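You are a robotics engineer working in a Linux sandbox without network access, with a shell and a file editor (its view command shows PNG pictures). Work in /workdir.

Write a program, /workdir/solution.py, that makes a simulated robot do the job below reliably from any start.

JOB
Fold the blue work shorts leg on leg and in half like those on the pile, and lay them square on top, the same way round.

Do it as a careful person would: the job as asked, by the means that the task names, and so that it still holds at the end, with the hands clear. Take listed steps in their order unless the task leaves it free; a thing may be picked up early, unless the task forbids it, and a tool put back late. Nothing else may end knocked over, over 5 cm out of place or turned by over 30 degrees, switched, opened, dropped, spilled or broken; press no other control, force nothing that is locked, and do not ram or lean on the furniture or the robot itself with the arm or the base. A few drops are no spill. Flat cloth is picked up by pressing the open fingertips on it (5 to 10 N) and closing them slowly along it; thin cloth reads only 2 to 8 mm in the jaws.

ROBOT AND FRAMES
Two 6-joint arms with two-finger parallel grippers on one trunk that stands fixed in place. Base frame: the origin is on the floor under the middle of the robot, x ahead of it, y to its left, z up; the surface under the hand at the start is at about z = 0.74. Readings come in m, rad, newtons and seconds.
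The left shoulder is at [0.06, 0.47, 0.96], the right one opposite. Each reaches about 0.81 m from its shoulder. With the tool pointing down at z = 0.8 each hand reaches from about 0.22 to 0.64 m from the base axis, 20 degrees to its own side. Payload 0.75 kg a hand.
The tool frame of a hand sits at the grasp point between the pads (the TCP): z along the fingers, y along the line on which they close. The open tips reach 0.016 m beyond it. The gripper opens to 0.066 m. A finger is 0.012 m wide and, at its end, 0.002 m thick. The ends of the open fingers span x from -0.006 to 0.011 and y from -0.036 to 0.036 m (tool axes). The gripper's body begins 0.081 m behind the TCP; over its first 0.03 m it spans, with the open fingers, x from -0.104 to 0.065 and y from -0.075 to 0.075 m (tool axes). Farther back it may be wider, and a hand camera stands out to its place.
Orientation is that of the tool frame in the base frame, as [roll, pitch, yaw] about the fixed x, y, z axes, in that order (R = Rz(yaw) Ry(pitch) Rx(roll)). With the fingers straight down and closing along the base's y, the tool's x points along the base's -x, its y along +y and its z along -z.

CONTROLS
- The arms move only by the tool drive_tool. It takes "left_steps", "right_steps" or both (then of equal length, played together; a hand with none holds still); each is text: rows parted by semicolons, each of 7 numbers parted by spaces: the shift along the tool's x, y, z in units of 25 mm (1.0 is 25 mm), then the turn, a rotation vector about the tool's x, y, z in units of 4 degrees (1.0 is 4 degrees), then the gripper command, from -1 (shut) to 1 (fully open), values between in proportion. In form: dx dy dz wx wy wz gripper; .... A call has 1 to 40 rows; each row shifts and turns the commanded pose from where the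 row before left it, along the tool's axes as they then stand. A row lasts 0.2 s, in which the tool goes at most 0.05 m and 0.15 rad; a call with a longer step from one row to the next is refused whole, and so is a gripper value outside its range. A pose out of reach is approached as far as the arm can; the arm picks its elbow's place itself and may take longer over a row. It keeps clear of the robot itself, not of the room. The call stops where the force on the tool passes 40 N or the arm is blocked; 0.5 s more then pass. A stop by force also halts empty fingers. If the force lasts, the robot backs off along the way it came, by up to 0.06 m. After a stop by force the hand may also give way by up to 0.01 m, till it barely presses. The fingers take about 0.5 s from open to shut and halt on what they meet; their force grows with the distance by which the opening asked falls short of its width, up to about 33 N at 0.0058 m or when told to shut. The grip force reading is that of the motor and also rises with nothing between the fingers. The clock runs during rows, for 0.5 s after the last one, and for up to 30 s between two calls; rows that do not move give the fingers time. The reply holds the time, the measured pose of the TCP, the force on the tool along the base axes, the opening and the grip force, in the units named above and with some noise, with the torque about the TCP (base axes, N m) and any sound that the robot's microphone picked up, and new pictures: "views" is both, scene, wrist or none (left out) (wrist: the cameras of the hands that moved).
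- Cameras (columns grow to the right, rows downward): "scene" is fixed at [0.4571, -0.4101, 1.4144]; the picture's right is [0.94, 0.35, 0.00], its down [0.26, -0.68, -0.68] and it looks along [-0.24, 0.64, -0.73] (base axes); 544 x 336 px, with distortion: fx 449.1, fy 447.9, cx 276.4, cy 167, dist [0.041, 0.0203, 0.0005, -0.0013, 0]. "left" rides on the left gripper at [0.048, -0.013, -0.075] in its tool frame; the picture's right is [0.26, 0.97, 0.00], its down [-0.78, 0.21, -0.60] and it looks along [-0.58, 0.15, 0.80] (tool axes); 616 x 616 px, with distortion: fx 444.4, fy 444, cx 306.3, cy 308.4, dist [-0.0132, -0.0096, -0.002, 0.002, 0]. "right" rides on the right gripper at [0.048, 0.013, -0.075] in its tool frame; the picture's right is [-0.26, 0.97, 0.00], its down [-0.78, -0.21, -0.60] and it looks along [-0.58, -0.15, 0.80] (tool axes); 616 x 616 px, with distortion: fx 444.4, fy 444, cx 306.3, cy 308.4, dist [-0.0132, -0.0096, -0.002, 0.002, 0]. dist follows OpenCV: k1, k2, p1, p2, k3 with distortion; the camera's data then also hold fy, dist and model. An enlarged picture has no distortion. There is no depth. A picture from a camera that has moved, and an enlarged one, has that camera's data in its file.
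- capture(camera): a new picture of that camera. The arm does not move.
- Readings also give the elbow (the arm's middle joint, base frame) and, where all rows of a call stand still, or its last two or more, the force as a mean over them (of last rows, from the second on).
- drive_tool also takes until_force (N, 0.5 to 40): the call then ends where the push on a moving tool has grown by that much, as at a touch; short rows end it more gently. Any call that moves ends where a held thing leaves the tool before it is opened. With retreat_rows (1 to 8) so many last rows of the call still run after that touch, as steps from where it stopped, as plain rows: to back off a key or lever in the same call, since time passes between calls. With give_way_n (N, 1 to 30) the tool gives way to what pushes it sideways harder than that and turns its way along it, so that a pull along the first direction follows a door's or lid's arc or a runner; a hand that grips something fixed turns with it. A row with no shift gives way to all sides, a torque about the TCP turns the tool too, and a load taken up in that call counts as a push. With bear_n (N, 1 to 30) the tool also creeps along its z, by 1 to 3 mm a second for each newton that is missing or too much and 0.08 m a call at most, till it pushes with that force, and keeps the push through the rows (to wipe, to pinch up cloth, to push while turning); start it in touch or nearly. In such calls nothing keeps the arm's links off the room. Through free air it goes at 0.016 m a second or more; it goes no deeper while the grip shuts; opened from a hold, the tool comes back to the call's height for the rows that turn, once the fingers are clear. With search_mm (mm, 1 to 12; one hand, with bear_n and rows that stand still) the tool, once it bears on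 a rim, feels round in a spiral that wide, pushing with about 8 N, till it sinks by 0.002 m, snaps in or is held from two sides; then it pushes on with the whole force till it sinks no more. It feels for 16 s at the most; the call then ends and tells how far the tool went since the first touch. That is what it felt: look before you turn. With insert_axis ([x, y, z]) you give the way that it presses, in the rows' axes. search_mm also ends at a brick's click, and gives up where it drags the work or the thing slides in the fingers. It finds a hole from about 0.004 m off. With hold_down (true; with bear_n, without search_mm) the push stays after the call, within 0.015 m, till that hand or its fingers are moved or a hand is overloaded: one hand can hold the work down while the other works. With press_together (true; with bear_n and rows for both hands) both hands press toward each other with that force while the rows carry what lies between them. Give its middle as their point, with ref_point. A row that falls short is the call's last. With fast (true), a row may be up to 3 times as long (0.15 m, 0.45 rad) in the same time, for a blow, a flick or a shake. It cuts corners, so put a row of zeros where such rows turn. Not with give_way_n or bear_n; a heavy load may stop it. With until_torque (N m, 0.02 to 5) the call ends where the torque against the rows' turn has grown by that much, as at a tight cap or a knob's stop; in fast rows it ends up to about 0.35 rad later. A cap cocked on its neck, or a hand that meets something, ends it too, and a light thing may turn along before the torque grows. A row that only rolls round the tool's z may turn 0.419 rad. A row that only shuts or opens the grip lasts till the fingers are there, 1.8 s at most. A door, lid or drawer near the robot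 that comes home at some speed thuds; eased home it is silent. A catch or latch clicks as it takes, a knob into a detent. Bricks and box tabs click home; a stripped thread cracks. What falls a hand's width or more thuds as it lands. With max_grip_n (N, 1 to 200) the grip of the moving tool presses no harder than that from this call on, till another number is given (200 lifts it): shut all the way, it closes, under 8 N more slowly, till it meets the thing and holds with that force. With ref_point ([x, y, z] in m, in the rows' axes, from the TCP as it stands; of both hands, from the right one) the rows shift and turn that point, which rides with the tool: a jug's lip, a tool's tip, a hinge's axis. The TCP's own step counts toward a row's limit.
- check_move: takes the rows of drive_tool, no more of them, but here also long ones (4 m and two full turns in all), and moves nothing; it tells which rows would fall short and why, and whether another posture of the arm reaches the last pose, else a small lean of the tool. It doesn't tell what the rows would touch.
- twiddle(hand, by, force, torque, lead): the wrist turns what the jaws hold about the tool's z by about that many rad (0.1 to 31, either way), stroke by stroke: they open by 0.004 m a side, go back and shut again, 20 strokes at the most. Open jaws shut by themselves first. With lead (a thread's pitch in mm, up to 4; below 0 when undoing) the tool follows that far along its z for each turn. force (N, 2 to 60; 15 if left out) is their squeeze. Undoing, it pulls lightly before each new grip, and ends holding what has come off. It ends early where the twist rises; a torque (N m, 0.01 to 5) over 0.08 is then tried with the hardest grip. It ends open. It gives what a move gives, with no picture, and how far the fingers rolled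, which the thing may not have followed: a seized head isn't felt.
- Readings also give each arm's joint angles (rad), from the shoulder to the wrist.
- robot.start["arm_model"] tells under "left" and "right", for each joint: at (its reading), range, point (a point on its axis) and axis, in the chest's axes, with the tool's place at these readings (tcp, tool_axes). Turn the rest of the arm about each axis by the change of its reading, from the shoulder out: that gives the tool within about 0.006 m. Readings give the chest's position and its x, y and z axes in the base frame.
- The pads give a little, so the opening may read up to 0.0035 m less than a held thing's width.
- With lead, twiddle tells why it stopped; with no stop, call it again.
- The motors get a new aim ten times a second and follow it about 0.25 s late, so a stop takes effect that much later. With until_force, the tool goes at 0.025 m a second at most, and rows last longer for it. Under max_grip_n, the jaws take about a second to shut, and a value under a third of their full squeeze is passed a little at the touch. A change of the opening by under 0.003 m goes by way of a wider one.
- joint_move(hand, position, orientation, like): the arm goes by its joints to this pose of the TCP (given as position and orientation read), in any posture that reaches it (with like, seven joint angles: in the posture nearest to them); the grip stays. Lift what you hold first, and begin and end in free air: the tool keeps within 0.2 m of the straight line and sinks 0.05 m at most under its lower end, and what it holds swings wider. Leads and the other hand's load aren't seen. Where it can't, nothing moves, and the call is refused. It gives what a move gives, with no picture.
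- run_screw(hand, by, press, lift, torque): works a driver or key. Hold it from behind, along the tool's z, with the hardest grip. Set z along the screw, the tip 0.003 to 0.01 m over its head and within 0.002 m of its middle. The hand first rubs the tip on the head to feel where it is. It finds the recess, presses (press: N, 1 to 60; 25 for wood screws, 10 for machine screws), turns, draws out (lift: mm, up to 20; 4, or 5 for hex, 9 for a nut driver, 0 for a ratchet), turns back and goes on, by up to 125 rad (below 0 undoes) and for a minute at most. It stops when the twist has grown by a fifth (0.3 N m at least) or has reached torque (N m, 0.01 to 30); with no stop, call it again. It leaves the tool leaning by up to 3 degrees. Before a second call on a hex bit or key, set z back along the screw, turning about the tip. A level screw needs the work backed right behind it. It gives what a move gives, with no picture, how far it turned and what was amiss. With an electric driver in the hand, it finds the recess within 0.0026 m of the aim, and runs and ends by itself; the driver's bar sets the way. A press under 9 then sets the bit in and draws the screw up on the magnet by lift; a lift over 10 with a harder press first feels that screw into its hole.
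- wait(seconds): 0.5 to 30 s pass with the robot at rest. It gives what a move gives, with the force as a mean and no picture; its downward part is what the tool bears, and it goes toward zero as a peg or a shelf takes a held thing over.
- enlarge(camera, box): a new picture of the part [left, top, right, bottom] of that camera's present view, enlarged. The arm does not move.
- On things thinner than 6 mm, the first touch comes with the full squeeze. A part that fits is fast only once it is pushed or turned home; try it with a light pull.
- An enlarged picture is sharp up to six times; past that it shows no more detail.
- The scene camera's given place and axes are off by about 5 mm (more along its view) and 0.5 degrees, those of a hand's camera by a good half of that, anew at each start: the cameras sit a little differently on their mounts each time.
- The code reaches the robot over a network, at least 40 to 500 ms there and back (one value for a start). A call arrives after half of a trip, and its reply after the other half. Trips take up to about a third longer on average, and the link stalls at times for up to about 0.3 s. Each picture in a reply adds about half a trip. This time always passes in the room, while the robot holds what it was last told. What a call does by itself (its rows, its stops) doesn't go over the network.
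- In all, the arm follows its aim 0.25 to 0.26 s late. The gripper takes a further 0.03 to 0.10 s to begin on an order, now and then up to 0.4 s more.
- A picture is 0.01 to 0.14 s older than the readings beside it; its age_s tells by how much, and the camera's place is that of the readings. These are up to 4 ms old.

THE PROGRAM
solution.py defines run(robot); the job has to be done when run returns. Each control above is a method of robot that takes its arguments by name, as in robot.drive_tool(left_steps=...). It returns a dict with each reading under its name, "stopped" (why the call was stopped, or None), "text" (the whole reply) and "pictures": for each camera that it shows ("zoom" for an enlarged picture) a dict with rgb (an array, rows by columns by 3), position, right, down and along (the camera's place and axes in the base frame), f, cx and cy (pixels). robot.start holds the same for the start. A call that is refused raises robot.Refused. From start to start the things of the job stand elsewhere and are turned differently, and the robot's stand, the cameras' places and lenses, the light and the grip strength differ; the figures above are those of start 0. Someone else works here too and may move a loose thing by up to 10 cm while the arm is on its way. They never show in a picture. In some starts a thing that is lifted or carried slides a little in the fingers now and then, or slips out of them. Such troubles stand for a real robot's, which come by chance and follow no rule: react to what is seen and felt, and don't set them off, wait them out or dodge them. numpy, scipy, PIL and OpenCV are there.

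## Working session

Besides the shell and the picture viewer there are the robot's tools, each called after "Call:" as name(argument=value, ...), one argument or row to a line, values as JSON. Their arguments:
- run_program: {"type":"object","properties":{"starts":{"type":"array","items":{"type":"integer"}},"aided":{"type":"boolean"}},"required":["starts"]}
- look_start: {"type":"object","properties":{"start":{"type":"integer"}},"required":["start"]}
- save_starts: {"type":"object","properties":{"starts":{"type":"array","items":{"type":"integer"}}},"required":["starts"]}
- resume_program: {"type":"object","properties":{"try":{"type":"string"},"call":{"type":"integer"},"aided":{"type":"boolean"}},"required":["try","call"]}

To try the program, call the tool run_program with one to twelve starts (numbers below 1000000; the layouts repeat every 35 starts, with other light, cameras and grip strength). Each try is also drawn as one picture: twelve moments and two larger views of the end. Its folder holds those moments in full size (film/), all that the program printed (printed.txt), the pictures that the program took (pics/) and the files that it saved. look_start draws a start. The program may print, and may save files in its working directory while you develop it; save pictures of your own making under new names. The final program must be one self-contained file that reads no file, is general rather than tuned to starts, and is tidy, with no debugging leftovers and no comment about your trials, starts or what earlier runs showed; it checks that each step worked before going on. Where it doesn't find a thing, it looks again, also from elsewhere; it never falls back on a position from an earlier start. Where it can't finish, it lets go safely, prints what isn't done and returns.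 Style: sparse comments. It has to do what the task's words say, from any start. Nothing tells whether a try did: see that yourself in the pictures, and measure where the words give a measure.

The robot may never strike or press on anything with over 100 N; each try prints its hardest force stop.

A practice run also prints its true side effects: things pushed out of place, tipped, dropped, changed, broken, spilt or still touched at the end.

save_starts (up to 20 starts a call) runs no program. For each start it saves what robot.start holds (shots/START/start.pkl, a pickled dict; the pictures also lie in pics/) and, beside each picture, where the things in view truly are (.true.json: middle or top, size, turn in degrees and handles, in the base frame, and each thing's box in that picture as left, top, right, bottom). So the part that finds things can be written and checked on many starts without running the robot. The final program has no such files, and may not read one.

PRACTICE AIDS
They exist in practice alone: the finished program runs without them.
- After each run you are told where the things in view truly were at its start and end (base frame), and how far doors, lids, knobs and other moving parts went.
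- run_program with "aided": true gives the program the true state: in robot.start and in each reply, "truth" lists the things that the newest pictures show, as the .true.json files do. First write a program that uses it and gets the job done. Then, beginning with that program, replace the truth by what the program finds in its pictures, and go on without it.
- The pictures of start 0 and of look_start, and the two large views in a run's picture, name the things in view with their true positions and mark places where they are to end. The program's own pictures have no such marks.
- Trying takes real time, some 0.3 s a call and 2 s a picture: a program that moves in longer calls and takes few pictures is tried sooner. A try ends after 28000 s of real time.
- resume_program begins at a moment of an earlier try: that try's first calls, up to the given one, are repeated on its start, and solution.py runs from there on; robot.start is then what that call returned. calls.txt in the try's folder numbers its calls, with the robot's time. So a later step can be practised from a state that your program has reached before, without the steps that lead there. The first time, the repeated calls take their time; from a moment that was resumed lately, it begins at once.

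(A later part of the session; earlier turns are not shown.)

View /workdir/pics/m_scene2.png

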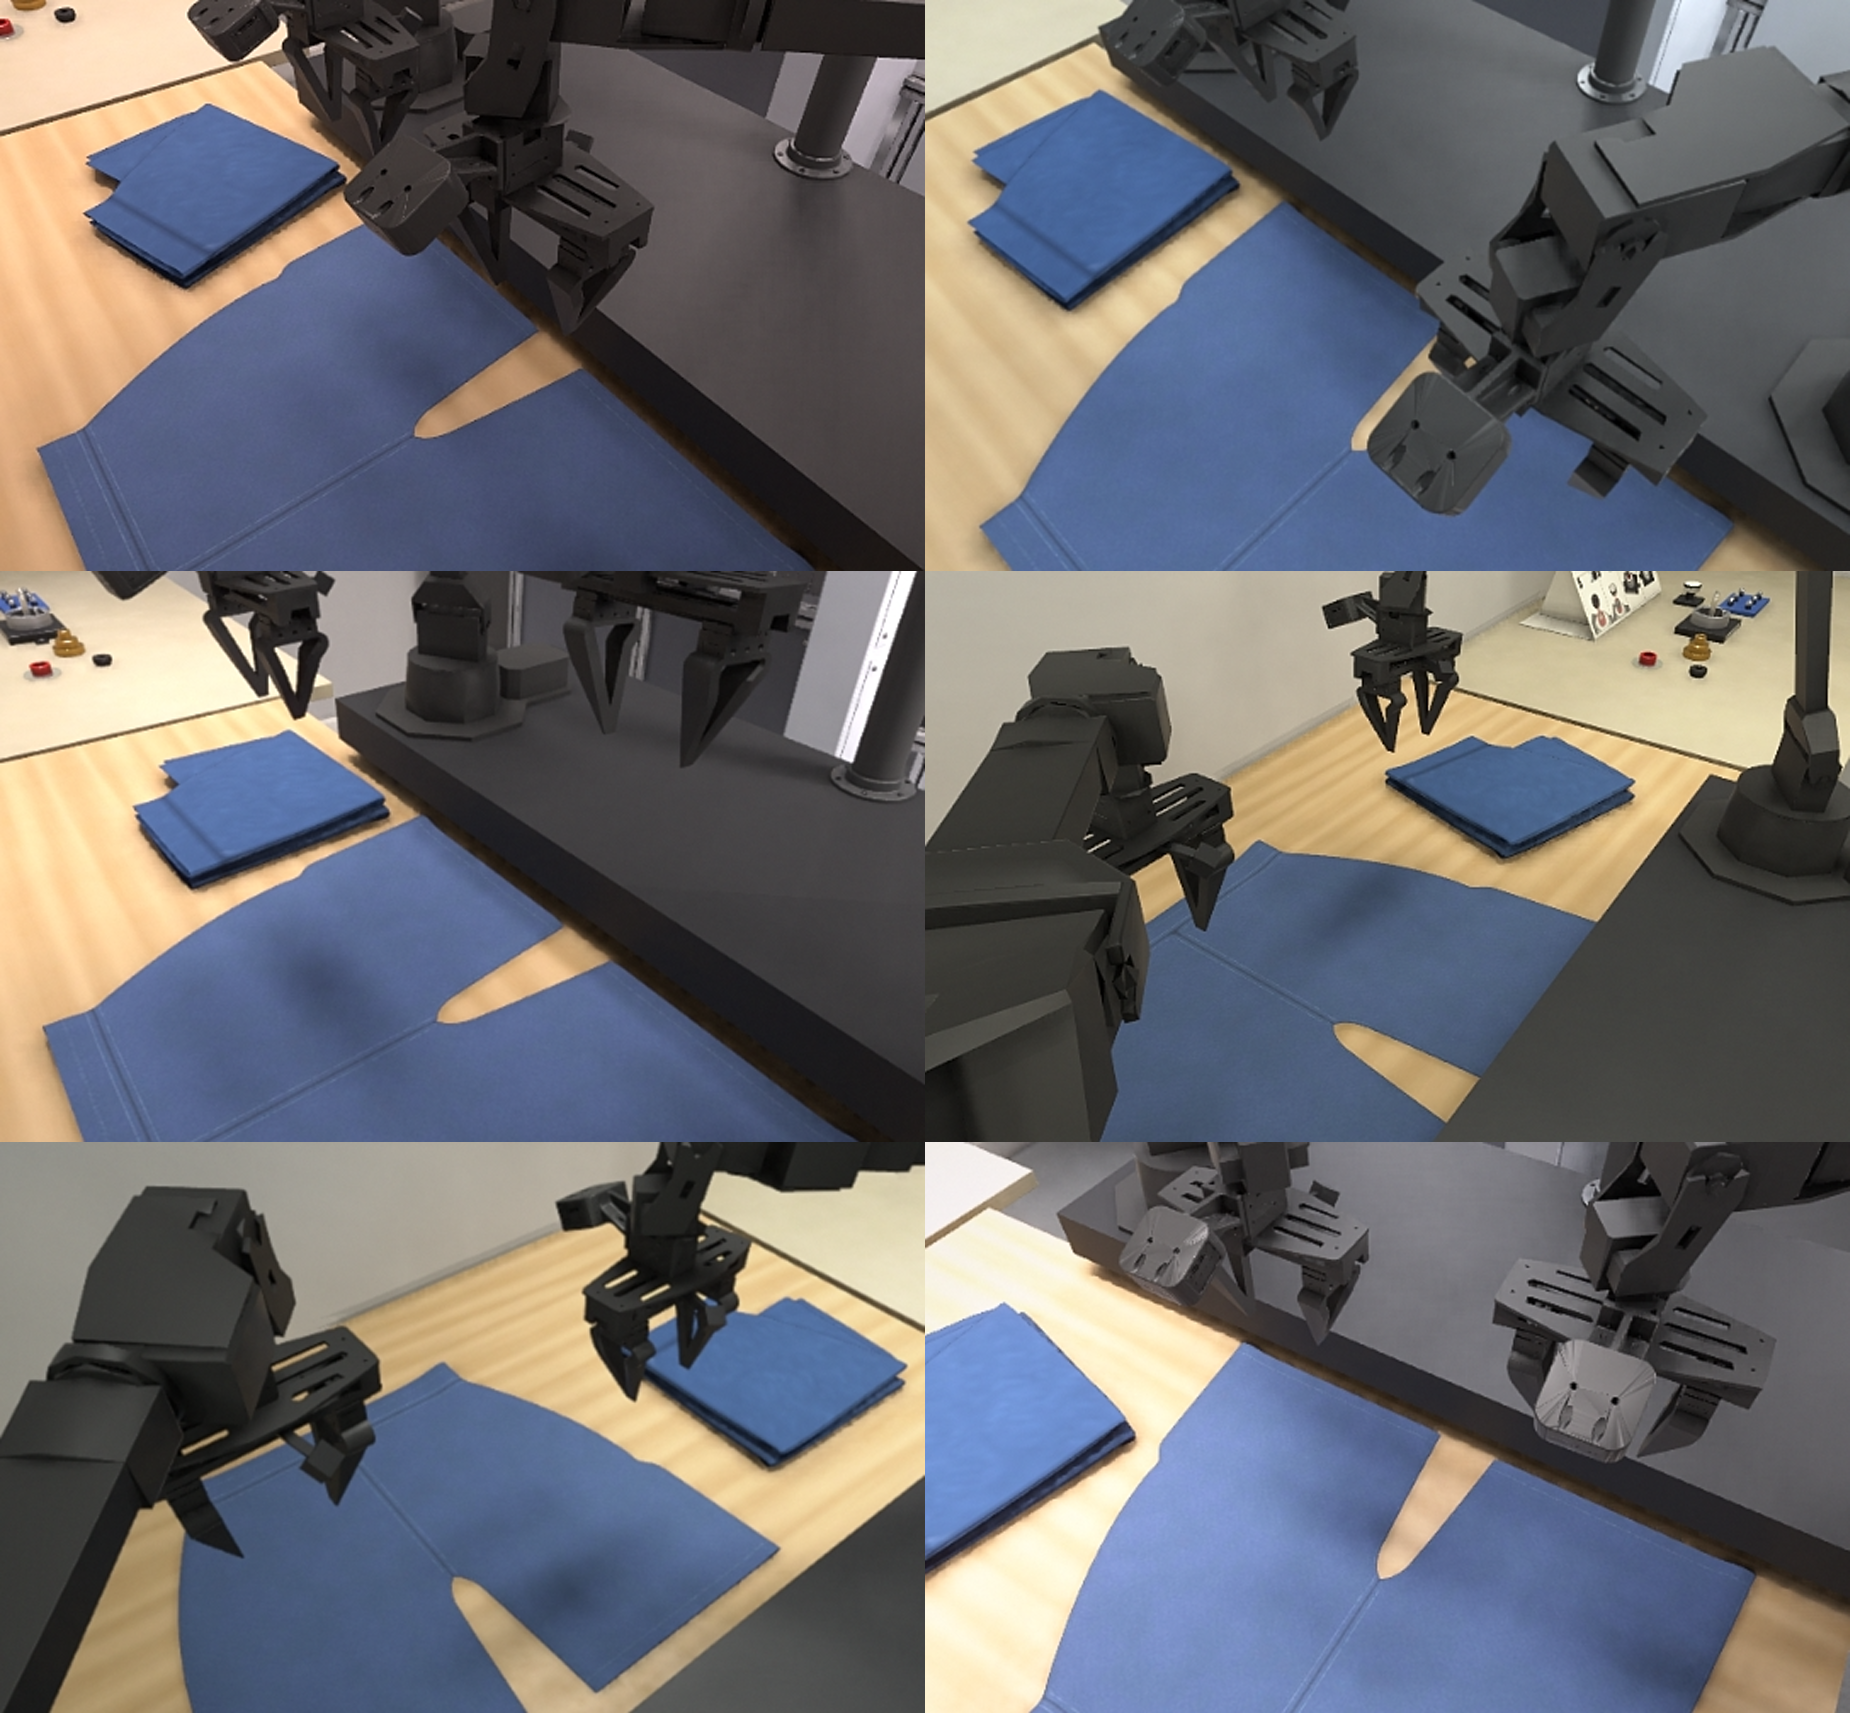

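```bash
mkdir -p /workdir/dev && cd /workdir/dev && cat > base0.py <<'EOF'
import time, pickle
import numpy as np, cv2
from scipy.spatial.transform import Rotation as Rot, Slerp
np.set_printoptions(precision=4, suppress=True, linewidth=170)
SH = {'left': np.array([0.06, 0.47, 0.96]), 'right': np.array([0.06, -0.47, 0.96])}
DOWN = np.diag([-1.0, 1.0, -1.0])
def Rz(a): return Rot.from_euler('z', a).as_matrix()
def ori(yaw=0.0, tilt=0.0, toward=None):
    """fingers down, camera side facing yaw; tips swung by tilt toward the heading `toward`"""
    toward = yaw if toward is None else toward
    ax = np.array([np.sin(toward), -np.cos(toward), 0.0])
    return Rot.from_rotvec(ax * tilt).as_matrix() @ Rz(yaw) @ DOWN
def heading(h, p):
    d = np.asarray(p)[:2] - SH[h][:2]
    return np.arctan2(d[1], d[0])
class Bot:
    def __init__(s, robot):
        s.r = robot; s.last = robot.start; s.log = []
        s.cmd = {h: s.pose(h) for h in SH}
        s.grip = {h: (1.0 if s.last[h + '_width'] > 0.05 else -1.0) for h in SH}
    def pose(s, h):
        return np.array(s.last[h + '_position']), Rot.from_euler('xyz', s.last[h + '_orientation']).as_matrix()
    def note(s, rep, tag=''):
        s.last = {**s.last, **rep}
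        s.log.append((tag, {k: v for k, v in rep.items()}, {h: s.cmd[h] for h in SH}))
        return rep
    def show(s, tag, hands=SH):
        for h in hands:
            p, R = s.pose(h)
            print(f"[{s.last['time_s']:.1f}] {tag} {h} p={p} e={(p-s.cmd[h][0])*1000} re={np.degrees(Rot.from_matrix(R@s.cmd[h][1].T).as_rotvec()).round(1)} F={s.last[h+'_force']} w={s.last[h+'_width']} g={s.last[h+'_grip_force']} stop={s.last['stopped']}", flush=True)
    def rows(s, h, poses, grips):
        p0, R0 = s.cmd[h]; out = []
        for (p, R), g in zip(poses, grips):
            d = R0.T @ (p - p0) / 0.025
            w = np.degrees(Rot.from_matrix(R0.T @ R).as_rotvec()) / 4
            out.append(' '.join(f'{v:.4f}' for v in (*d, *w, g)))
            p0, R0 = p, R
        return '; '.join(out)
    def play(s, paths, grips=None, tag='', **kw):
        n = len(next(iter(paths.values())))
        for i in range(0, n, 40):
            a = {}
            for h, P in paths.items():
                G = grips[h] if grips and h in grips else [s.grip[h]] * n
                a[h + '_steps'] = s.rows(h, P[i:i + 40], G[i:i + 40])
                s.cmd[h] = P[i:i + 40][-1]; s.grip[h] = G[i:i + 40][-1]
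            k = dict(kw)
            if i + 40 < n: k.pop('views', None)
            rep = s.note(s.r.drive_tool(**a, **k), tag)
            if rep['stopped']: break
        return rep
    def move(s, goals, step=0.03, turn=0.12, hold=0, **kw):
        n = 1
        for h, (p, R) in goals.items():
            p0, R0 = s.cmd[h]
            n = max(n, int(np.ceil(np.linalg.norm(np.array(p) - p0) / step)), int(np.ceil(Rot.from_matrix(R0.T @ R).magnitude() / turn)))
        paths = {}
        for h, (p, R) in goals.items():
            p0, R0 = s.cmd[h]; w = Rot.from_matrix(R0.T @ R).as_rotvec()
            paths[h] = [(p0 + (np.array(p) - p0) * t, R0 @ Rot.from_rotvec(w * t).as_matrix()) for t in list(np.arange(1, n + 1) / n) + [1.0] * hold]
        return s.play(paths, **kw)
    def save(s, name='log.pkl'):
        pickle.dump(s.log, open(name, 'wb'))
EOF
cat > e1.py <<'EOF'
def run(robot):
    b = Bot(robot); t0 = time.time()
    b.note(robot.start, 'start')
    b.show('start')
    for i in range(3):
        b.move({h: b.cmd[h] for h in SH}); b.show('zero')
    print(b.last['text'])
    b.move({'left': ([0.35, 0.2, 1.2], ori(-0.3, -0.5)), 'right': ([0.40, -0.52, 1.15], ori(0, -0.55))}, views='both', hold=2); b.show('high')
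    print(b.last['text']); print(time.time() - t0)
    for i in range(2):
        b.move({h: b.cmd[h] for h in SH}); b.show('zero')
    p = np.array([0.42, -0.06, 0.80]); R = ori(heading('right', p), 0.25)
    b.move({'right': (p + [0, 0, 0.1], R), 'left': ([0.4, 0.35, 1.0], ori(-1.4, 0.3))}); 
    b.move({'right': (p, R)}, views='both'); b.show('above')
    b.move({'right': (p - [0, 0, 0.06], R)}, until_force=5, step=0.005, views='both'); b.show('touch')
    print(b.last['text']); print(time.time() - t0)
    b.cmd['right'] = b.pose('right')
    c = b.cmd['right']
    b.play({'right': [c] * 16}, {'right': [1, 1, 1, 1] + list(np.linspace(0.8, -1, 10)) + [-1, -1]}, bear_n=7, views='both'); b.show('pinch')
    print(b.last['text']); print(time.time() - t0)
    b.cmd['right'] = b.pose('right')
    for dz in (0.05, 0.1, 0.1, 0.1):
        b.move({'right': (b.cmd['right'][0] + [0, 0, dz], R)}, step=0.02, views='both'); b.show('lift')
    print(b.last['text']); print(time.time() - t0)
    b.save()
EOF
cat base0.py e1.py > ../solution.py
```

```text
(no output)
```

Call:
run_program(
  starts=[11],
  aided=true,
)

```text
start 11: the program ran to its end; ended at 24 s after 14 calls; force stops 0; side effects: none; picture: runs/004_start11/film.png
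truly, at the start (base frame, m): blue work shorts middle [0.418, -0.06, 0.743]; folded work shorts middle [0.35, -0.556, 0.764], turned -87.0 degrees; folded work shorts middle [0.33, -0.558, 0.748], turned -90.0 degrees
truly, at the end (base frame, m): blue work shorts middle [0.418, -0.06, 0.743]
-1.74, -2.14, 1.96]
right_torque: [-0.1, 0.12, -0.02]
right_width: 0.0659
right_grip_force: 0.1
right_joint angles: [0.935, 1.246, 0.0, 0.375, -0.225, 1.143, 0.131]
right_elbow: [0.242, -0.2247, 0.9986]
right hand out of reach, approached as far as the arm can: row 2 (row 2: joint 2 at its end (1 is at the shoulder); short by 0.0 m and 0.0 rad)
right joints allow a turn about the tool's z of: [2.793, -3.142]
chest position: [-0.0001, -0.0001, 0.96]
chest axes: [[1.0, 0.0, 0.0], [0.0, 1.0, 0.0], [0.0, 0.0, 1.0]]
25.773494243621826
[18.4] lift left p=[0.3912 0.2871 0.9383] e=[ -8.8 -62.9 -61.7] re=[ -2.1 -12.9   8.4] F=[2.4, -2.2, 0.0] w=0.0661 g=0.0 stop=None
[18.4] lift right p=[0.4935 0.0487 0.7939] e=[ -0.5  -2.1 -59.3] re=[ -0.6 -13.1  -0.9] F=[-5.5, -7.4, 0.0] w=0.0 g=24.4 stop=None
[20.5] lift left p=[0.3911 0.2873 0.9383] e=[ -8.9 -62.7 -61.7] re=[ -2.1 -12.9   8.4] F=[1.4, -1.3, -0.5] w=0.0661 g=0.1 stop=None
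[20.5] lift right p=[0.4719 0.047  0.873 ] e=[-22.1  -3.8 -80.2] re=[ -1.7 -12.5  -0.9] F=[7.9, 12.4, -1.5] w=0.0 g=24.3 stop=None
[22.6] lift left p=[0.3911 0.2874 0.9384] e=[ -8.9 -62.6 -61.6] re=[ -2.1 -12.9   8.4] F=[2.1, -0.8, -0.6] w=0.0661 g=0.1 stop=None
[22.6] lift right p=[0.4552 0.0477 0.9603] e=[-38.8  -3.1 -92.9] re=[ -0.4 -13.4  -1.1] F=[-2.9, -3.1, 0.7] w=0.0 g=24.3 stop=None
[23.9] lift left p=[0.3911 0.2874 0.9385] e=[ -8.9 -62.6 -61.5] re=[ -2.1 -12.9   8.4] F=[2.0, -2.4, -0.4] w=0.0661 g=0.0 stop=None
[23.9] lift right p=[0.4524 0.0466 0.9703] e=[ -41.6   -4.2 -182.9] re=[ -0.3 -13.5  -1.2] F=[-1.3, -2.3, 0.7] w=0.0 g=23.6 stop=None
time_s: 23.9
left_position: [0.3911, 0.2874, 0.9385]
left_orientation: [2.915, 0.382, 1.812]
left_force: [2.0, -2.4, -0.4]
left_torque: [0.05, 0.04, -0.04]
left_width: 0.0661
left_grip_force: 0.0
left_joint angles: [0.428, -0.086, 0.0, 2.159, 0.239, 0.663, -1.019]
left_elbow: [0.0907, 0.4551, 1.2661]
right_position: [0.4524, 0.0466, 0.9703]
right_orientation: [-2.948, 0.399, -2.25]
right_force: [-1.3, -2.3, 0.7]
right_torque: [0.06, -0.12, 0.03]
right_width: 0.0
right_grip_force: 23.6
right_joint angles: [0.991, 1.044, 0.0, 0.216, -0.232, 1.503, 0.11]
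right_elbow: [0.2168, -0.2277, 1.0602]
right hand out of reach, approached as far as the arm can: row 1 (row 1: the arm is stretched; short by 0.008 m and 0.0 rad)
right joints allow a turn about the tool's z of: [2.967, -3.142]
chest position: [-0.0001, -0.0001, 0.96]
chest axes: [[1.0, 0.0, 0.0], [0.0, 1.0, 0.0], [0.0, 0.0, 1.0]]
36.17467975616455
```

```bash
cd /workdir/runs/004_start11; ls . pics film; cat calls.txt | cut -c1-200; head -70 printed.txt
```

```text
.:
calls.txt
film
film.png
log.pkl
pics
printed.txt
solution.py

film:
00_0s.png
01_5s.png
02_12s.png
03_13s.png
04_15s.png
05_17s.png
06_17s.png
07_18s.png
08_20s.png
09_23s.png
10_24s.png
11_24s.png

pics:
000_left.json
000_left.png
000_right.json
000_right.png
000_scene.json
000_scene.png
004_left.json
004_left.png
004_right.json
004_right.png
004_scene.json
004_scene.png
009_right.json
009_right.png
009_scene.json
009_scene.png
010_right.json
010_right.png
010_scene.json
010_scene.png
011_right.json
011_right.png
011_scene.json
011_scene.png
012_right.json
012_right.png
012_scene.json
012_scene.png
013_right.json
013_right.png
013_scene.json
013_scene.png
014_right.json
014_right.png
014_scene.json
014_scene.png
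015_right.json
015_right.png
015_scene.json
015_scene.png
1 1.0 s drive_tool
2 2.0 s drive_tool
3 3.0 s drive_tool
4 5.0 s drive_tool
5 6.4 s drive_tool
6 7.4 s drive_tool
7 11.9 s drive_tool
8 13.1 s drive_tool
9 15.1 s drive_tool
10 16.6 s drive_tool
11 18.4 s drive_tool
12 20.5 s drive_tool
13 22.6 s drive_tool
14 23.9 s drive_tool
[0.0] start left p=[0.2815 0.0695 1.0621] e=[0. 0. 0.] re=[0. 0. 0.] F=[0.2, 0.2, -0.3] w=0.0661 g=0.0 stop=None
[0.0] start right p=[ 0.4122 -0.2383  1.0176] e=[0. 0. 0.] re=[0. 0. 0.] F=[-0.8, -0.1, 0.4] w=0.0659 g=0.1 stop=None
[1.0] zero left p=[0.2813 0.0699 1.0622] e=[-0.2  0.4  0.1] re=[ 0.1 -0.  -0. ] F=[-1.0, 3.5, -3.2] w=0.0661 g=0.1 stop=None
[1.0] zero right p=[ 0.4124 -0.2382  1.0176] e=[0.2 0.1 0. ] re=[-0.  -0.   0.1] F=[-1.8, -0.8, -0.4] w=0.0659 g=0.0 stop=None
[2.0] zero left p=[0.2812 0.0699 1.0624] e=[-0.3  0.4  0.3] re=[ 0.1 -0.  -0. ] F=[-1.8, 3.6, -2.8] w=0.0661 g=0.1 stop=None
[2.0] zero right p=[ 0.4124 -0.2381  1.0177] e=[0.2 0.2 0.1] re=[-0.  -0.   0.1] F=[-1.0, -1.5, -0.4] w=0.0659 g=0.1 stop=None
[3.0] zero left p=[0.2812 0.0698 1.0625] e=[-0.3  0.3  0.4] re=[0. 0. 0.] F=[-2.0, 5.0, -1.9] w=0.0661 g=0.1 stop=None
[3.0] zero right p=[ 0.4124 -0.2381  1.0177] e=[0.2 0.2 0.1] re=[-0.  -0.   0.1] F=[-1.0, -1.2, 0.1] w=0.0659 g=0.0 stop=None
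time_s: 3.0
left_position: [0.2812, 0.0698, 1.0625]
left_orientation: [3.131, -0.007, 3.14]
left_force: [-2.0, 5.0, -1.9]
left_mean force: [-2.1, 3.63, -2.49]
left_torque: [-0.12, -0.1, 0.0]
left_width: 0.0661
left_grip_force: 0.1
left_joint angles: [1.065, 0.367, 0.0, 1.059, 0.002, 1.73, 1.063]
left_elbow: [0.1407, 0.3251, 1.2177]
right_position: [0.4124, -0.2381, 1.0177]
right_orientation: [-3.133, -0.011, -3.14]
right_force: [-1.0, -1.2, 0.1]
right_mean force: [-1.08, -0.93, -0.67]
right_torque: [0.1, -0.04, 0.02]
right_width: 0.0659
right_grip_force: 0.0
right_joint angles: [0.583, 0.225, 0.0, 1.417, -0.002, 1.513, 0.581]
right_elbow: [0.1643, -0.4008, 1.2401]
left joints allow a turn about the tool's z of: [4.014, -1.92]
right joints allow a turn about the tool's z of: [2.443, -3.491]
chest position: [-0.0001, -0.0001, 0.96]
chest axes: [[1.0, 0.0, 0.0], [0.0, 1.0, 0.0], [0.0, 0.0, 1.0]]
[5.0] high left p=[0.3145 0.1386 1.1351] e=[-35.5 -61.4 -64.9] re=[ -2.7 -14.3   8.6] F=[-7.3, 8.3, -6.5] w=0.0661 g=0.0 stop=None
[5.0] high right p=[ 0.4058 -0.3902  1.0843] e=[  5.8 129.8 -65.7] re=[ -0.  -13.5   0. ] F=[-3.5, -0.4, -3.8] w=0.0659 g=0.0 stop=None
time_s: 5.0
left_position: [0.3145, 0.1386, 1.1351]
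left_orientation: [3.131, -0.246, 2.997]
left_force: [-7.3, 8.3, -6.5]
left_torque: [-0.1, -0.16, 0.05]
left_width: 0.0661
left_grip_force: 0.0
left_joint angles: [0.845, 0.44, 0.0, 0.71, 0.185, 2.182, 0.789]
left_elbow: [0.1817, 0.3328, 1.2057]
left hand out of reach, approached as far as the arm can: row 6 (row 6: joint 5 at its end (1 is at the shoulder); short by 0.008 m and 0.017 rad)
right_position: [0.4058, -0.3902, 1.0843]
right_orientation: [3.142, -0.314, -3.141]
right_force: [-3.5, -0.4, -3.8]
right_torque: [0.09, -0.09, -0.05]
right_width: 0.0659
right_grip_force: 0.0
right_joint angles: [0.194, 0.195, 0.0, 1.269, 0.065, 1.984, 0.209]
right_elbow: [0.178, -0.4468, 1.2422]
left joints allow a turn about the tool's z of: [3.84, -2.269]
right joints allow a turn about the tool's z of: [2.793, -3.142]
chest position: [-0.0001, -0.0001, 0.96]
chest axes: [[1.0, 0.0, 0.0], [0.0, 1.0, 0.0], [0.0, 0.0, 1.0]]
7.629024267196655
[6.4] zero left p=[0.3145 0.1387 1.1356] e=[-35.5 -61.3 -64.4] re=[ -2.8 -14.3   8.6] F=[-7.1, 6.8, -6.1] w=0.0661 g=0.1 stop=None
[6.4] zero right p=[ 0.4056 -0.391   1.085 ] e=[  5.6 129.  -65. ] re=[ -0.  -13.5  -0.1] F=[-2.5, -0.1, -2.6] w=0.0659 g=0.0 stop=None
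[7.4] zero left p=[0.3146 0.1383 1.1357] e=[-35.4 -61.7 -64.3] re=[ -2.8 -14.3   8.6] F=[-6.6, 5.4, -6.2] w=0.0661 g=0.0 stop=None
[7.4] zero right p=[ 0.4057 -0.3911  1.0853] e=[  5.7 128.9 -64.7] re=[ -0.  -13.6  -0.1] F=[-2.3, -0.8, -2.7] w=0.0659 g=0.0 stop=None
[13.1] above left p=[0.3913 0.2867 0.9385] e=[ -8.7 -63.3 -61.5] re=[ -2.1 -12.8   8.2] F=[4.0, -1.9, 0.9] w=0.0661 g=0.1 stop=None
[13.1] above right p=[0.4898 0.0534 0.8227] e=[ 69.8 113.4  22.7] re=[ -0.6 -13.1  -0.8] F=[1.0, 2.2, 1.0] w=0.0659 g=0.1 stop=None
[15.1] touch left p=[0.3914 0.2871 0.9385] e=[ -8.6 -62.9 -61.5] re=[ -2.1 -12.8   8.2] F=[4.0, -2.0, 0.5] w=0.0661 g=0.1 stop=None
[15.1] touch right p=[0.4929 0.0515 0.806 ] e=[ 72.9 111.5  66. ] re=[ -0.2 -13.2  -0.7] F=[1.1, 1.6, 1.8] w=0.0659 g=0.1 stop=None
time_s: 15.1
left_position: [0.3914, 0.2871, 0.9385]
left_orientation: [2.917, 0.382, 1.81]
left_force: [4.0, -2.0, 0.5]
left_torque: [0.06, 0.13, -0.05]
left_width: 0.0661
```

View /workdir/runs/004_start11/film.png

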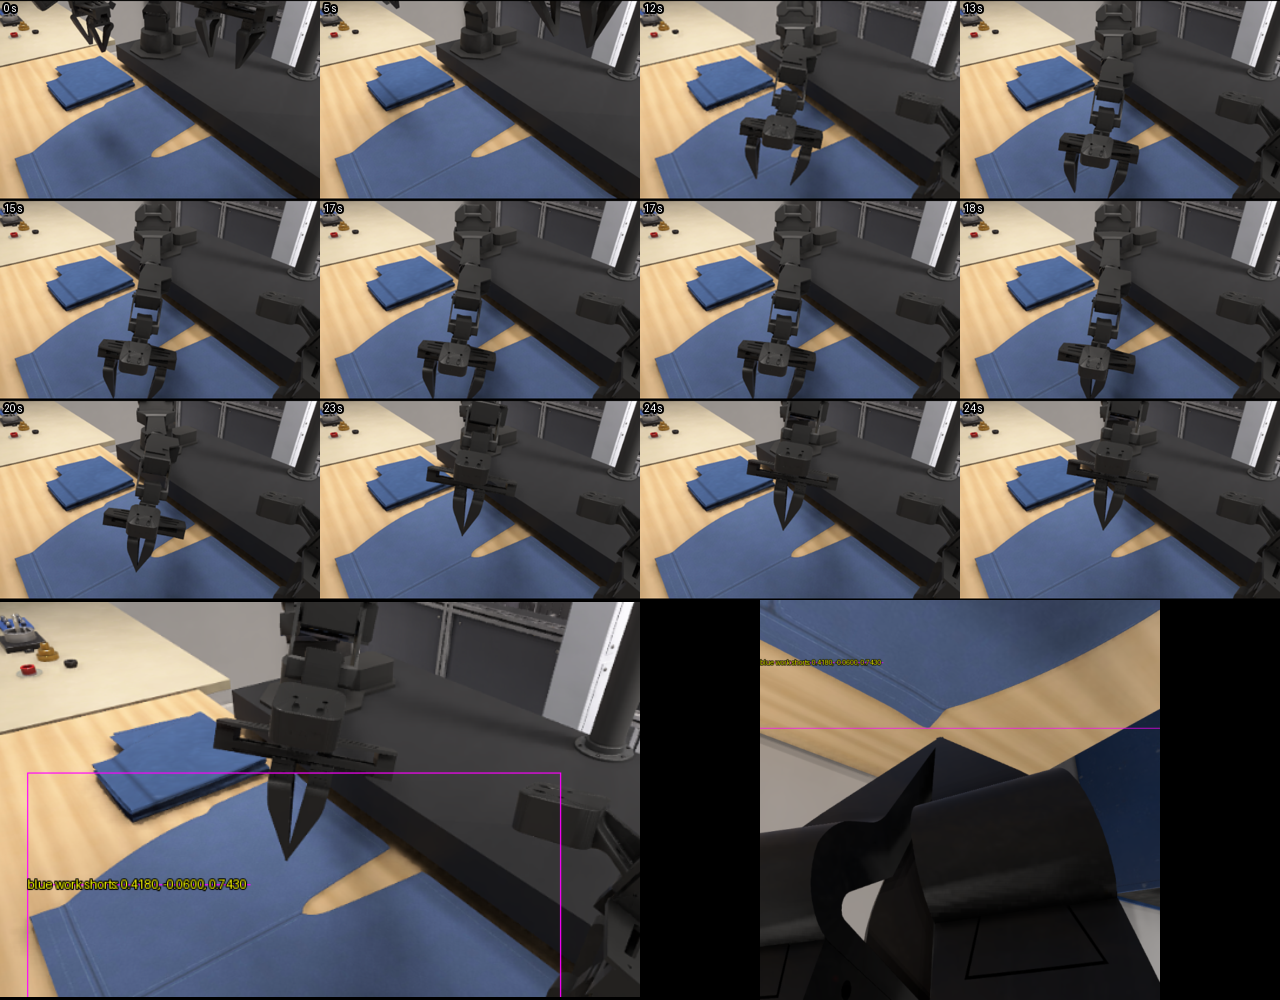

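```bash
cd /workdir/dev && cat >> base0.py <<'EOF'
def margin(h, p, R):
    """smallest joint margin (rad)"""
    w = np.asarray(p) - 0.2 * R[:, 2] - SH[h]
    r, z = np.hypot(w[0], w[1]), w[2]
    d = np.hypot(r, z); a, c = 0.3059, 0.3
    if d >= a + c: return -(d - a - c) * 10 - 0.3
    up = np.arctan2(r, z) - np.arccos(np.clip((a * a + d * d - c * c) / (2 * a * d), -1, 1))
    bend = np.pi - np.arccos(np.clip((a * a + c * c - d * d) / (2 * a * c), -1, 1))
    fa = up + bend
    f = np.array([w[0] / r * np.sin(fa), w[1] / r * np.sin(fa), np.cos(fa)])
    wb = np.arccos(np.clip(f @ R[:, 2], -1, 1))
    return min(1.2217 - (up - 0.1974), bend - 0.2, 2.199 - wb, 3.1 - 0.1974 - bend)
EOF
cat > e2.py <<'EOF'
def run(robot):
    b = Bot(robot); t0 = time.time()
    b.note(robot.start, 'start')
    def mv(g, **kw):
        for h, (p, R) in g.items():
            print('margin', h, round(margin(h, p, R), 2), end=' ')
        rep = b.move(g, **kw)
        for l in rep['text'].split('\n'):
            if 'reach' in l or 'stop' in l: print(l)
    mv({'left': ([0.35, 0.25, 1.1], ori(-0.3, -0.3)), 'right': ([0.36, -0.54, 1.1], ori(0, -0.35))}, views='both', hold=2); b.show('high')
    for i in range(2):
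        mv({h: b.cmd[h] for h in SH}); b.show('zero')
    p = np.array([0.46, -0.06, 0.80]); R = ori(0, 0.35)
    mv({'right': (p + [0, 0, 0.1], R), 'left': ([0.45, 0.40, 0.95], ori(-1.4, 0.4))}); b.show('a')
    mv({'right': (p, R)}, views='both'); b.show('above')
    mv({'right': (p - [0, 0, 0.06], R)}, until_force=5, step=0.005, views='both'); b.show('touch')
    print(b.last['text']); print(time.time() - t0)
    b.cmd['right'] = b.pose('right')
    c = b.cmd['right']
    b.play({'right': [c] * 16}, {'right': [1, 1, 1, 1] + list(np.linspace(0.8, -1, 10)) + [-1, -1]}, bear_n=7, views='both'); b.show('pinch')
    print(b.last['text']); print(time.time() - t0)
    b.cmd['right'] = b.pose('right')
    for dz, t in ((0.05, 0.35), (0.1, 0.35), (0.1, 0.5), (0.1, 0.8)):
        mv({'right': (b.cmd['right'][0] + [0, 0, dz], ori(0, t)), 'left': b.cmd['left']}, step=0.02, views='both'); b.show('lift')
    print(b.last['text']); print(time.time() - t0)
    print(b.last.get('truth'))
    b.save()
EOF
cat base0.py e2.py > ../solution.py
```

```text
(no output)
```

Call:
run_program(
  starts=[11],
  aided=true,
)

```text
start 11: the program ran to its end; ended at 31 s after 11 calls; force stops 0; side effects: work shorts is still touched; picture: runs/005_start11/film.png
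truly, at the start (base frame, m): blue work shorts middle [0.418, -0.06, 0.743]; folded work shorts middle [0.35, -0.556, 0.764], turned -87.0 degrees; folded work shorts middle [0.33, -0.558, 0.748], turned -90.0 degrees
truly, at the end (base frame, m): blue work shorts middle [0.473, -0.046, 0.843]
s: [0.881, 0.918, 0.0, 1.175, -0.38, 0.813, 1.112]
right_elbow: [0.2341, -0.2559, 1.0951]
right joints allow a turn about the tool's z of: [1.92, -4.189]
chest position: [-0.0003, -0.0001, 0.96]
chest axes: [[1.0, 0.0, 0.0002], [0.0, 1.0, 0.0], [-0.0002, 0.0, 1.0]]
80.3200740814209
margin right 0.37 margin left 1.05 [23.6] lift left p=[0.4497 0.3989 0.9525] e=[-0.3 -1.1  2.5] re=[-1.2 -0.2 -0.1] F=[-0.4, 0.1, -0.5] w=0.0661 g=0.0 stop=None
[23.6] lift right p=[ 0.4664 -0.06    0.7743] e=[ -8.5  -8.3 -36.3] re=[-2.5  2.1 -0.1] F=[-0.7, -0.1, -3.2] w=0.0023 g=28.0 stop=None
margin right 0.48 margin left 1.05 [25.8] lift left p=[0.4497 0.3989 0.9525] e=[-0.3 -1.1  2.5] re=[-1.2 -0.2 -0.1] F=[-0.1, 0.5, 0.0] w=0.0661 g=0.1 stop=None
[25.8] lift right p=[ 0.4705 -0.0553  0.8715] e=[ -4.4  -3.6 -39.1] re=[-2.8  2.4 -0. ] F=[-0.2, -0.5, -4.7] w=0.0023 g=28.0 stop=None
margin right 0.47 margin left 1.05 [28.2] lift left p=[0.4497 0.3989 0.9525] e=[-0.3 -1.1  2.5] re=[-1.2 -0.2 -0.1] F=[-0.4, -0.3, 0.8] w=0.0661 g=0.1 stop=None
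[28.2] lift right p=[ 0.4736 -0.0513  0.9694] e=[ -1.3   0.4 -41.2] re=[-2.9  3.2 -0.4] F=[-0.4, -0.8, -5.0] w=0.0023 g=28.0 stop=None
margin right 0.42 margin left 1.05 [30.6] lift left p=[0.4497 0.3989 0.9525] e=[-0.3 -1.1  2.5] re=[-1.2 -0.2 -0.1] F=[-0.9, 0.1, -0.6] w=0.0661 g=0.0 stop=None
[30.6] lift right p=[ 0.4789 -0.0463  1.0675] e=[  4.    5.4 -43.1] re=[-3.2  3.4 -0. ] F=[0.5, -0.3, -4.8] w=0.0023 g=27.9 stop=None
time_s: 30.6
left_position: [0.4497, 0.3989, 0.9525]
left_orientation: [-3.141, 0.421, 1.74]
left_force: [-0.9, 0.1, -0.6]
left_torque: [0.01, 0.03, 0.02]
left_width: 0.0661
left_grip_force: 0.0
left_joint angles: [-0.024, 0.133, 0.0, 1.829, 0.457, 1.155, -1.609]
left_elbow: [0.159, 0.469, 1.2476]
right_position: [0.4789, -0.0463, 1.0675]
right_orientation: [-3.066, 0.74, -3.089]
right_force: [0.5, -0.3, -4.8]
right_torque: [0.12, 0.05, 0.08]
right_width: 0.0023
right_grip_force: 27.9
right_joint angles: [0.99, 0.606, 0.0, 0.826, -0.648, 1.337, 0.998]
right_elbow: [0.1788, -0.2859, 1.1756]
left joints allow a turn about the tool's z of: [1.396, -4.538]
right joints allow a turn about the tool's z of: [1.92, -4.014]
chest position: [-0.0001, -0.0001, 0.96]
chest axes: [[1.0, 0.0, 0.0], [0.0, 1.0, 0.0], [0.0, 0.0, 1.0]]
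189.6720995903015
[{'name': 'blue work shorts', 'centre': [0.474, -0.048, 0.842], 'corners': [[0.347, -0.176, 0.743], [0.586, -0.138, 0.768], [0.576, 0.064, 0.77], [0.305, 0.092, 0.752]], 'top_z': 1.064}]
```

```bash
cd /workdir/runs/005_start11; grep -v "^left_\|^chest\|allow" printed.txt | head -50
```

```text
margin left 0.17 margin right 0.18 [3.4] high left p=[0.3523 0.2491 1.09  ] e=[  2.3  -0.9 -10. ] re=[0.2 1.3 0.1] F=[-0.4, 0.0, -3.8] w=0.0661 g=0.0 stop=None
[3.4] high right p=[ 0.3577 -0.5391  1.1006] e=[-2.3  0.9  0.6] re=[ 0.8 -0.3  0. ] F=[-6.4, 1.8, -4.5] w=0.0659 g=0.1 stop=None
margin left 0.17 margin right 0.18 [4.8] zero left p=[0.3524 0.2491 1.0905] e=[ 2.4 -0.9 -9.5] re=[0.2 1.2 0.1] F=[0.3, -1.2, -2.4] w=0.0661 g=0.0 stop=None
[4.8] zero right p=[ 0.3579 -0.5393  1.1008] e=[-2.1  0.7  0.8] re=[ 0.8 -0.3  0. ] F=[-4.8, 2.6, -3.2] w=0.0659 g=0.1 stop=None
margin left 0.17 margin right 0.18 [5.9] zero left p=[0.3522 0.2492 1.091 ] e=[ 2.2 -0.8 -9. ] re=[0.2 1.2 0.1] F=[1.0, -1.4, -2.7] w=0.0661 g=0.1 stop=None
[5.9] zero right p=[ 0.358  -0.5393  1.1009] e=[-2.   0.7  0.9] re=[ 0.8 -0.3  0. ] F=[-5.0, 1.2, -3.0] w=0.0659 g=0.1 stop=None
margin right 0.54 margin left 1.05 [10.2] a left p=[0.4497 0.3984 0.9546] e=[-0.3 -1.6  4.6] re=[-1.  -0.4 -0.2] F=[0.6, 0.3, 2.9] w=0.0661 g=0.0 stop=None
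[10.2] a right p=[ 0.4591 -0.061   0.9026] e=[-0.9 -1.   2.6] re=[-0.   0.1 -0.1] F=[-5.6, -7.7, -1.0] w=0.0659 g=0.1 stop=None
margin right 0.41 [11.9] above left p=[0.4499 0.3987 0.9533] e=[-0.1 -1.3  3.3] re=[-1.1 -0.3 -0.2] F=[-1.3, -0.6, 2.0] w=0.0661 g=0.0 stop=None
[11.9] above right p=[ 0.4618 -0.0575  0.8081] e=[1.8 2.5 8.1] re=[ 0.4 -0.5 -0.1] F=[0.6, 2.1, 1.2] w=0.0659 g=0.1 stop=None
margin right 0.29 stopped in row 13 (right hand): the force on the tool changed by as much as was asked; the commanded pose now lies on the row's line, as far along as the tool got
[15.5] touch left p=[0.4495 0.3988 0.9524] e=[-0.5 -1.2  2.4] re=[-1.2 -0.2 -0.1] F=[-0.3, -1.3, -0.9] w=0.0661 g=0.1 stop=stopped in row 13 (right hand): the force on the tool changed by as much as was asked; the commanded pose now lies on the row's line, as far along as the tool got
[15.5] touch right p=[ 0.4631 -0.0566  0.7615] e=[ 3.1  3.4 21.5] re=[ 0.5 -0.9  0.1] F=[-0.4, 0.0, 3.4] w=0.0659 g=0.0 stop=stopped in row 13 (right hand): the force on the tool changed by as much as was asked; the commanded pose now lies on the row's line, as far along as the tool got
time_s: 15.5
right_position: [0.4631, -0.0566, 0.7615]
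right_orientation: [3.133, 0.365, -3.142]
right_force: [-0.4, 0.0, 3.4]
right_torque: [-0.09, -0.04, 0.04]
right_width: 0.0659
right_grip_force: 0.0
right_joint angles: [0.892, 0.894, 0.0, 1.213, -0.379, 0.831, 1.119]
right_elbow: [0.2291, -0.2599, 1.1029]
stopped in row 13 (right hand): the force on the tool changed by as much as was asked; the commanded pose now lies on the row's line, as far along as the tool got
24.722459316253662
[21.9] pinch left p=[0.4496 0.3989 0.9525] e=[-0.4 -1.1  2.5] re=[-1.2 -0.2 -0.1] F=[-0.2, -0.6, 0.2] w=0.0661 g=0.1 stop=None
[21.9] pinch right p=[ 0.4749 -0.0517  0.7606] e=[11.8  4.9 -0.9] re=[ 1.3 -1.1  0. ] F=[0.3, -0.6, 11.2] w=0.0023 g=27.8 stop=None
time_s: 21.9
right_position: [0.4749, -0.0517, 0.7606]
right_orientation: [3.109, 0.384, 3.133]
right_force: [0.3, -0.6, 11.2]
right_mean force: [-3.84, -4.27, 8.26]
right_torque: [-0.17, 0.13, -0.04]
right_width: 0.0023
right_grip_force: 27.8
right_joint angles: [0.881, 0.918, 0.0, 1.175, -0.38, 0.813, 1.112]
right_elbow: [0.2341, -0.2559, 1.0951]
80.3200740814209
margin right 0.37 margin left 1.05 [23.6] lift left p=[0.4497 0.3989 0.9525] e=[-0.3 -1.1  2.5] re=[-1.2 -0.2 -0.1] F=[-0.4, 0.1, -0.5] w=0.0661 g=0.0 stop=None
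[23.6] lift right p=[ 0.4664 -0.06    0.7743] e=[ -8.5  -8.3 -36.3] re=[-2.5  2.1 -0.1] F=[-0.7, -0.1, -3.2] w=0.0023 g=28.0 stop=None
margin right 0.48 margin left 1.05 [25.8] lift left p=[0.4497 0.3989 0.9525] e=[-0.3 -1.1  2.5] re=[-1.2 -0.2 -0.1] F=[-0.1, 0.5, 0.0] w=0.0661 g=0.1 stop=None
[25.8] lift right p=[ 0.4705 -0.0553  0.8715] e=[ -4.4  -3.6 -39.1] re=[-2.8  2.4 -0. ] F=[-0.2, -0.5, -4.7] w=0.0023 g=28.0 stop=None
margin right 0.47 margin left 1.05 [28.2] lift left p=[0.4497 0.3989 0.9525] e=[-0.3 -1.1  2.5] re=[-1.2 -0.2 -0.1] F=[-0.4, -0.3, 0.8] w=0.0661 g=0.1 stop=None
[28.2] lift right p=[ 0.4736 -0.0513  0.9694] e=[ -1.3   0.4 -41.2] re=[-2.9  3.2 -0.4] F=[-0.4, -0.8, -5.0] w=0.0023 g=28.0 stop=None
margin right 0.42 margin left 1.05 [30.6] lift left p=[0.4497 0.3989 0.9525] e=[-0.3 -1.1  2.5] re=[-1.2 -0.2 -0.1] F=[-0.9, 0.1, -0.6] w=0.0661 g=0.0 stop=None
[30.6] lift right p=[ 0.4789 -0.0463  1.0675] e=[  4.    5.4 -43.1] re=[-3.2  3.4 -0. ] F=[0.5, -0.3, -4.8] w=0.0023 g=27.9 stop=None
time_s: 30.6
right_position: [0.4789, -0.0463, 1.0675]
right_orientation: [-3.066, 0.74, -3.089]
right_force: [0.5, -0.3, -4.8]
right_torque: [0.12, 0.05, 0.08]
```

View /workdir/runs/005_start11/film.png

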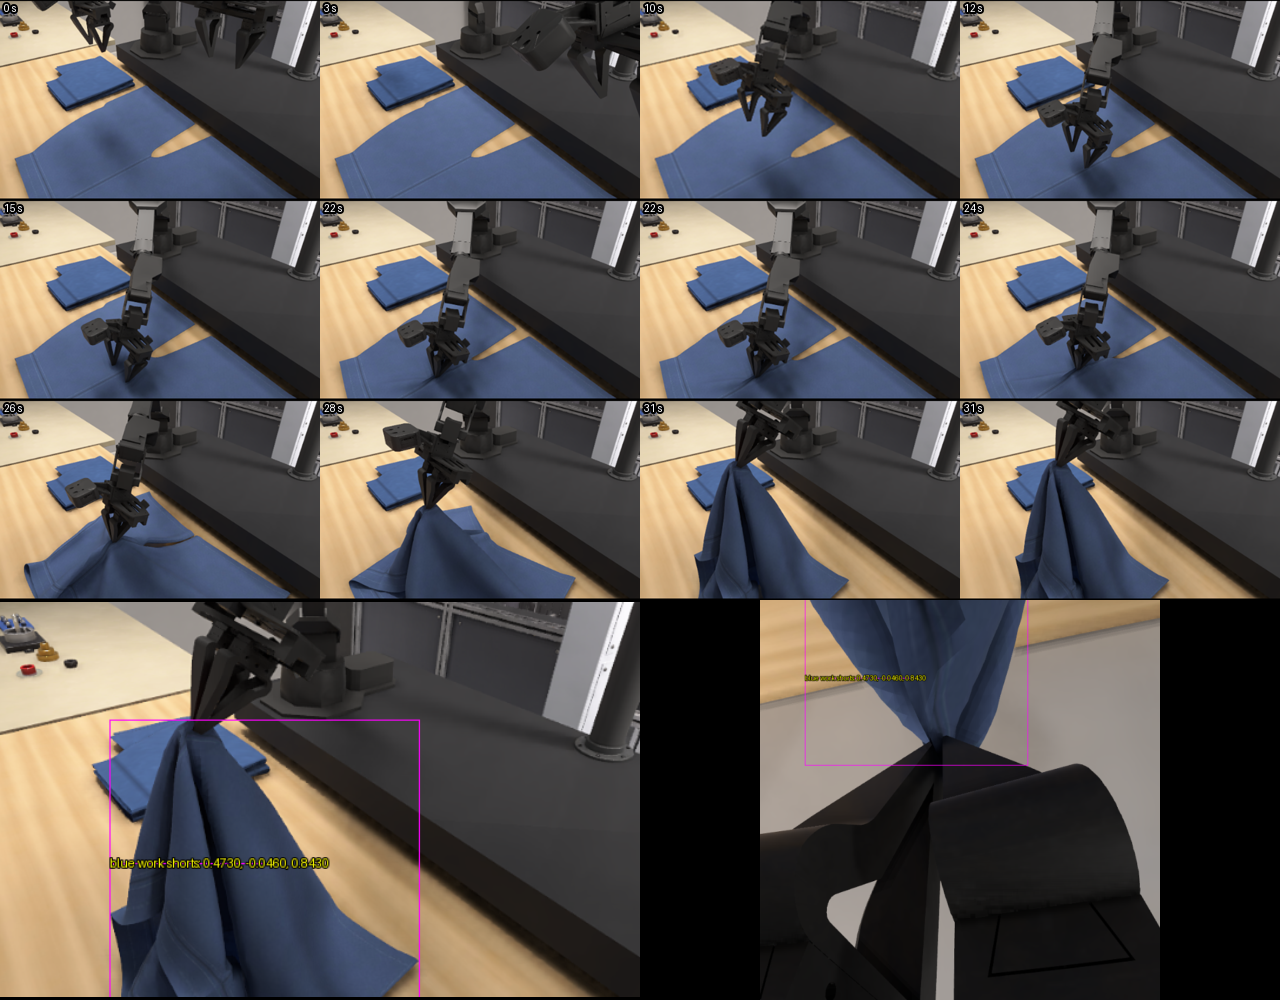

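```bash
cd /workdir/runs/005_start11; ls pics/*.png; cat > /workdir/dev/mont.py <<'EOF'
import sys, cv2, numpy as np
def mont(files, out, cols=3, w=616):
    ims = []
    for f in files:
        im = cv2.imread(f) if isinstance(f, str) else f
        im = cv2.resize(im, (w, int(im.shape[0] * w / im.shape[1])), interpolation=cv2.INTER_AREA)
        if isinstance(f, str): cv2.putText(im, '/'.join(f.split('/')[-3::2]) if f.count('/') > 1 else f, (4, 14), 0, 0.45, (0, 255, 255), 1)
        ims.append(im)
    rows = []
    for i in range(0, len(ims), cols):
        r = ims[i:i + cols]; H = max(x.shape[0] for x in r)
        r = [np.pad(x, ((0, H - x.shape[0]), (0, 0), (0, 0))) for x in r] + [np.zeros((H, w, 3), np.uint8)] * (cols - len(r))
        rows.append(np.hstack(r))
    cv2.imwrite(out, np.vstack(rows))
if __name__ == '__main__':
    mont(sys.argv[3:], '/workdir/pics/m.png', int(sys.argv[1]), int(sys.argv[2]))
EOF
python3 /workdir/dev/mont.py 3 520 pics/001_left.png pics/001_right.png pics/005_right.png pics/006_right.png pics/007_right.png pics/008_right.png pics/009_left.png pics/010_left.png pics/011_left.png
```

```text
pics/000_left.png
pics/000_right.png
pics/000_scene.png
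pics/001_left.png
pics/001_right.png
pics/001_scene.png
pics/006_right.png
pics/006_scene.png
pics/007_right.png
pics/007_scene.png
pics/008_right.png
pics/008_scene.png
pics/009_left.png
pics/009_right.png
pics/009_scene.png
pics/010_left.png
pics/010_right.png
pics/010_scene.png
pics/011_left.png
pics/011_right.png
pics/011_scene.png
pics/012_left.png
pics/012_right.png
pics/012_scene.png[ WARN:0@0.047] global loadsave.cpp:275 findDecoder imread_('pics/005_right.png'): can't open/read file: check file path/integrity
Traceback (most recent call last):
  File "/workdir/dev/mont.py", line 16, in <module>
    mont(sys.argv[3:], '/workdir/pics/m.png', int(sys.argv[1]), int(sys.argv[2]))
    ~~~~^^^^^^^^^^^^^^^^^^^^^^^^^^^^^^^^^^^^^^^^^^^^^^^^^^^^^^^^^^^^^^^^^^^^^^^^^
  File "/workdir/dev/mont.py", line 6, in mont
    im = cv2.resize(im, (w, int(im.shape[0] * w / im.shape[1])), interpolation=cv2.INTER_AREA)
                                ^^^^^^^^
AttributeError: 'NoneType' object has no attribute 'shape'
```

View /workdir/pics/m.png

```text
The path /workdir/pics/m.png does not exist. Please provide a valid path.
```

```bash
cd /workdir/runs/005_start11; python3 /workdir/dev/mont.py 3 520 pics/001_left.png pics/001_right.png pics/006_right.png pics/007_right.png pics/008_right.png pics/009_right.png pics/009_left.png pics/010_left.png pics/012_left.png
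```

```text
(no output)
```

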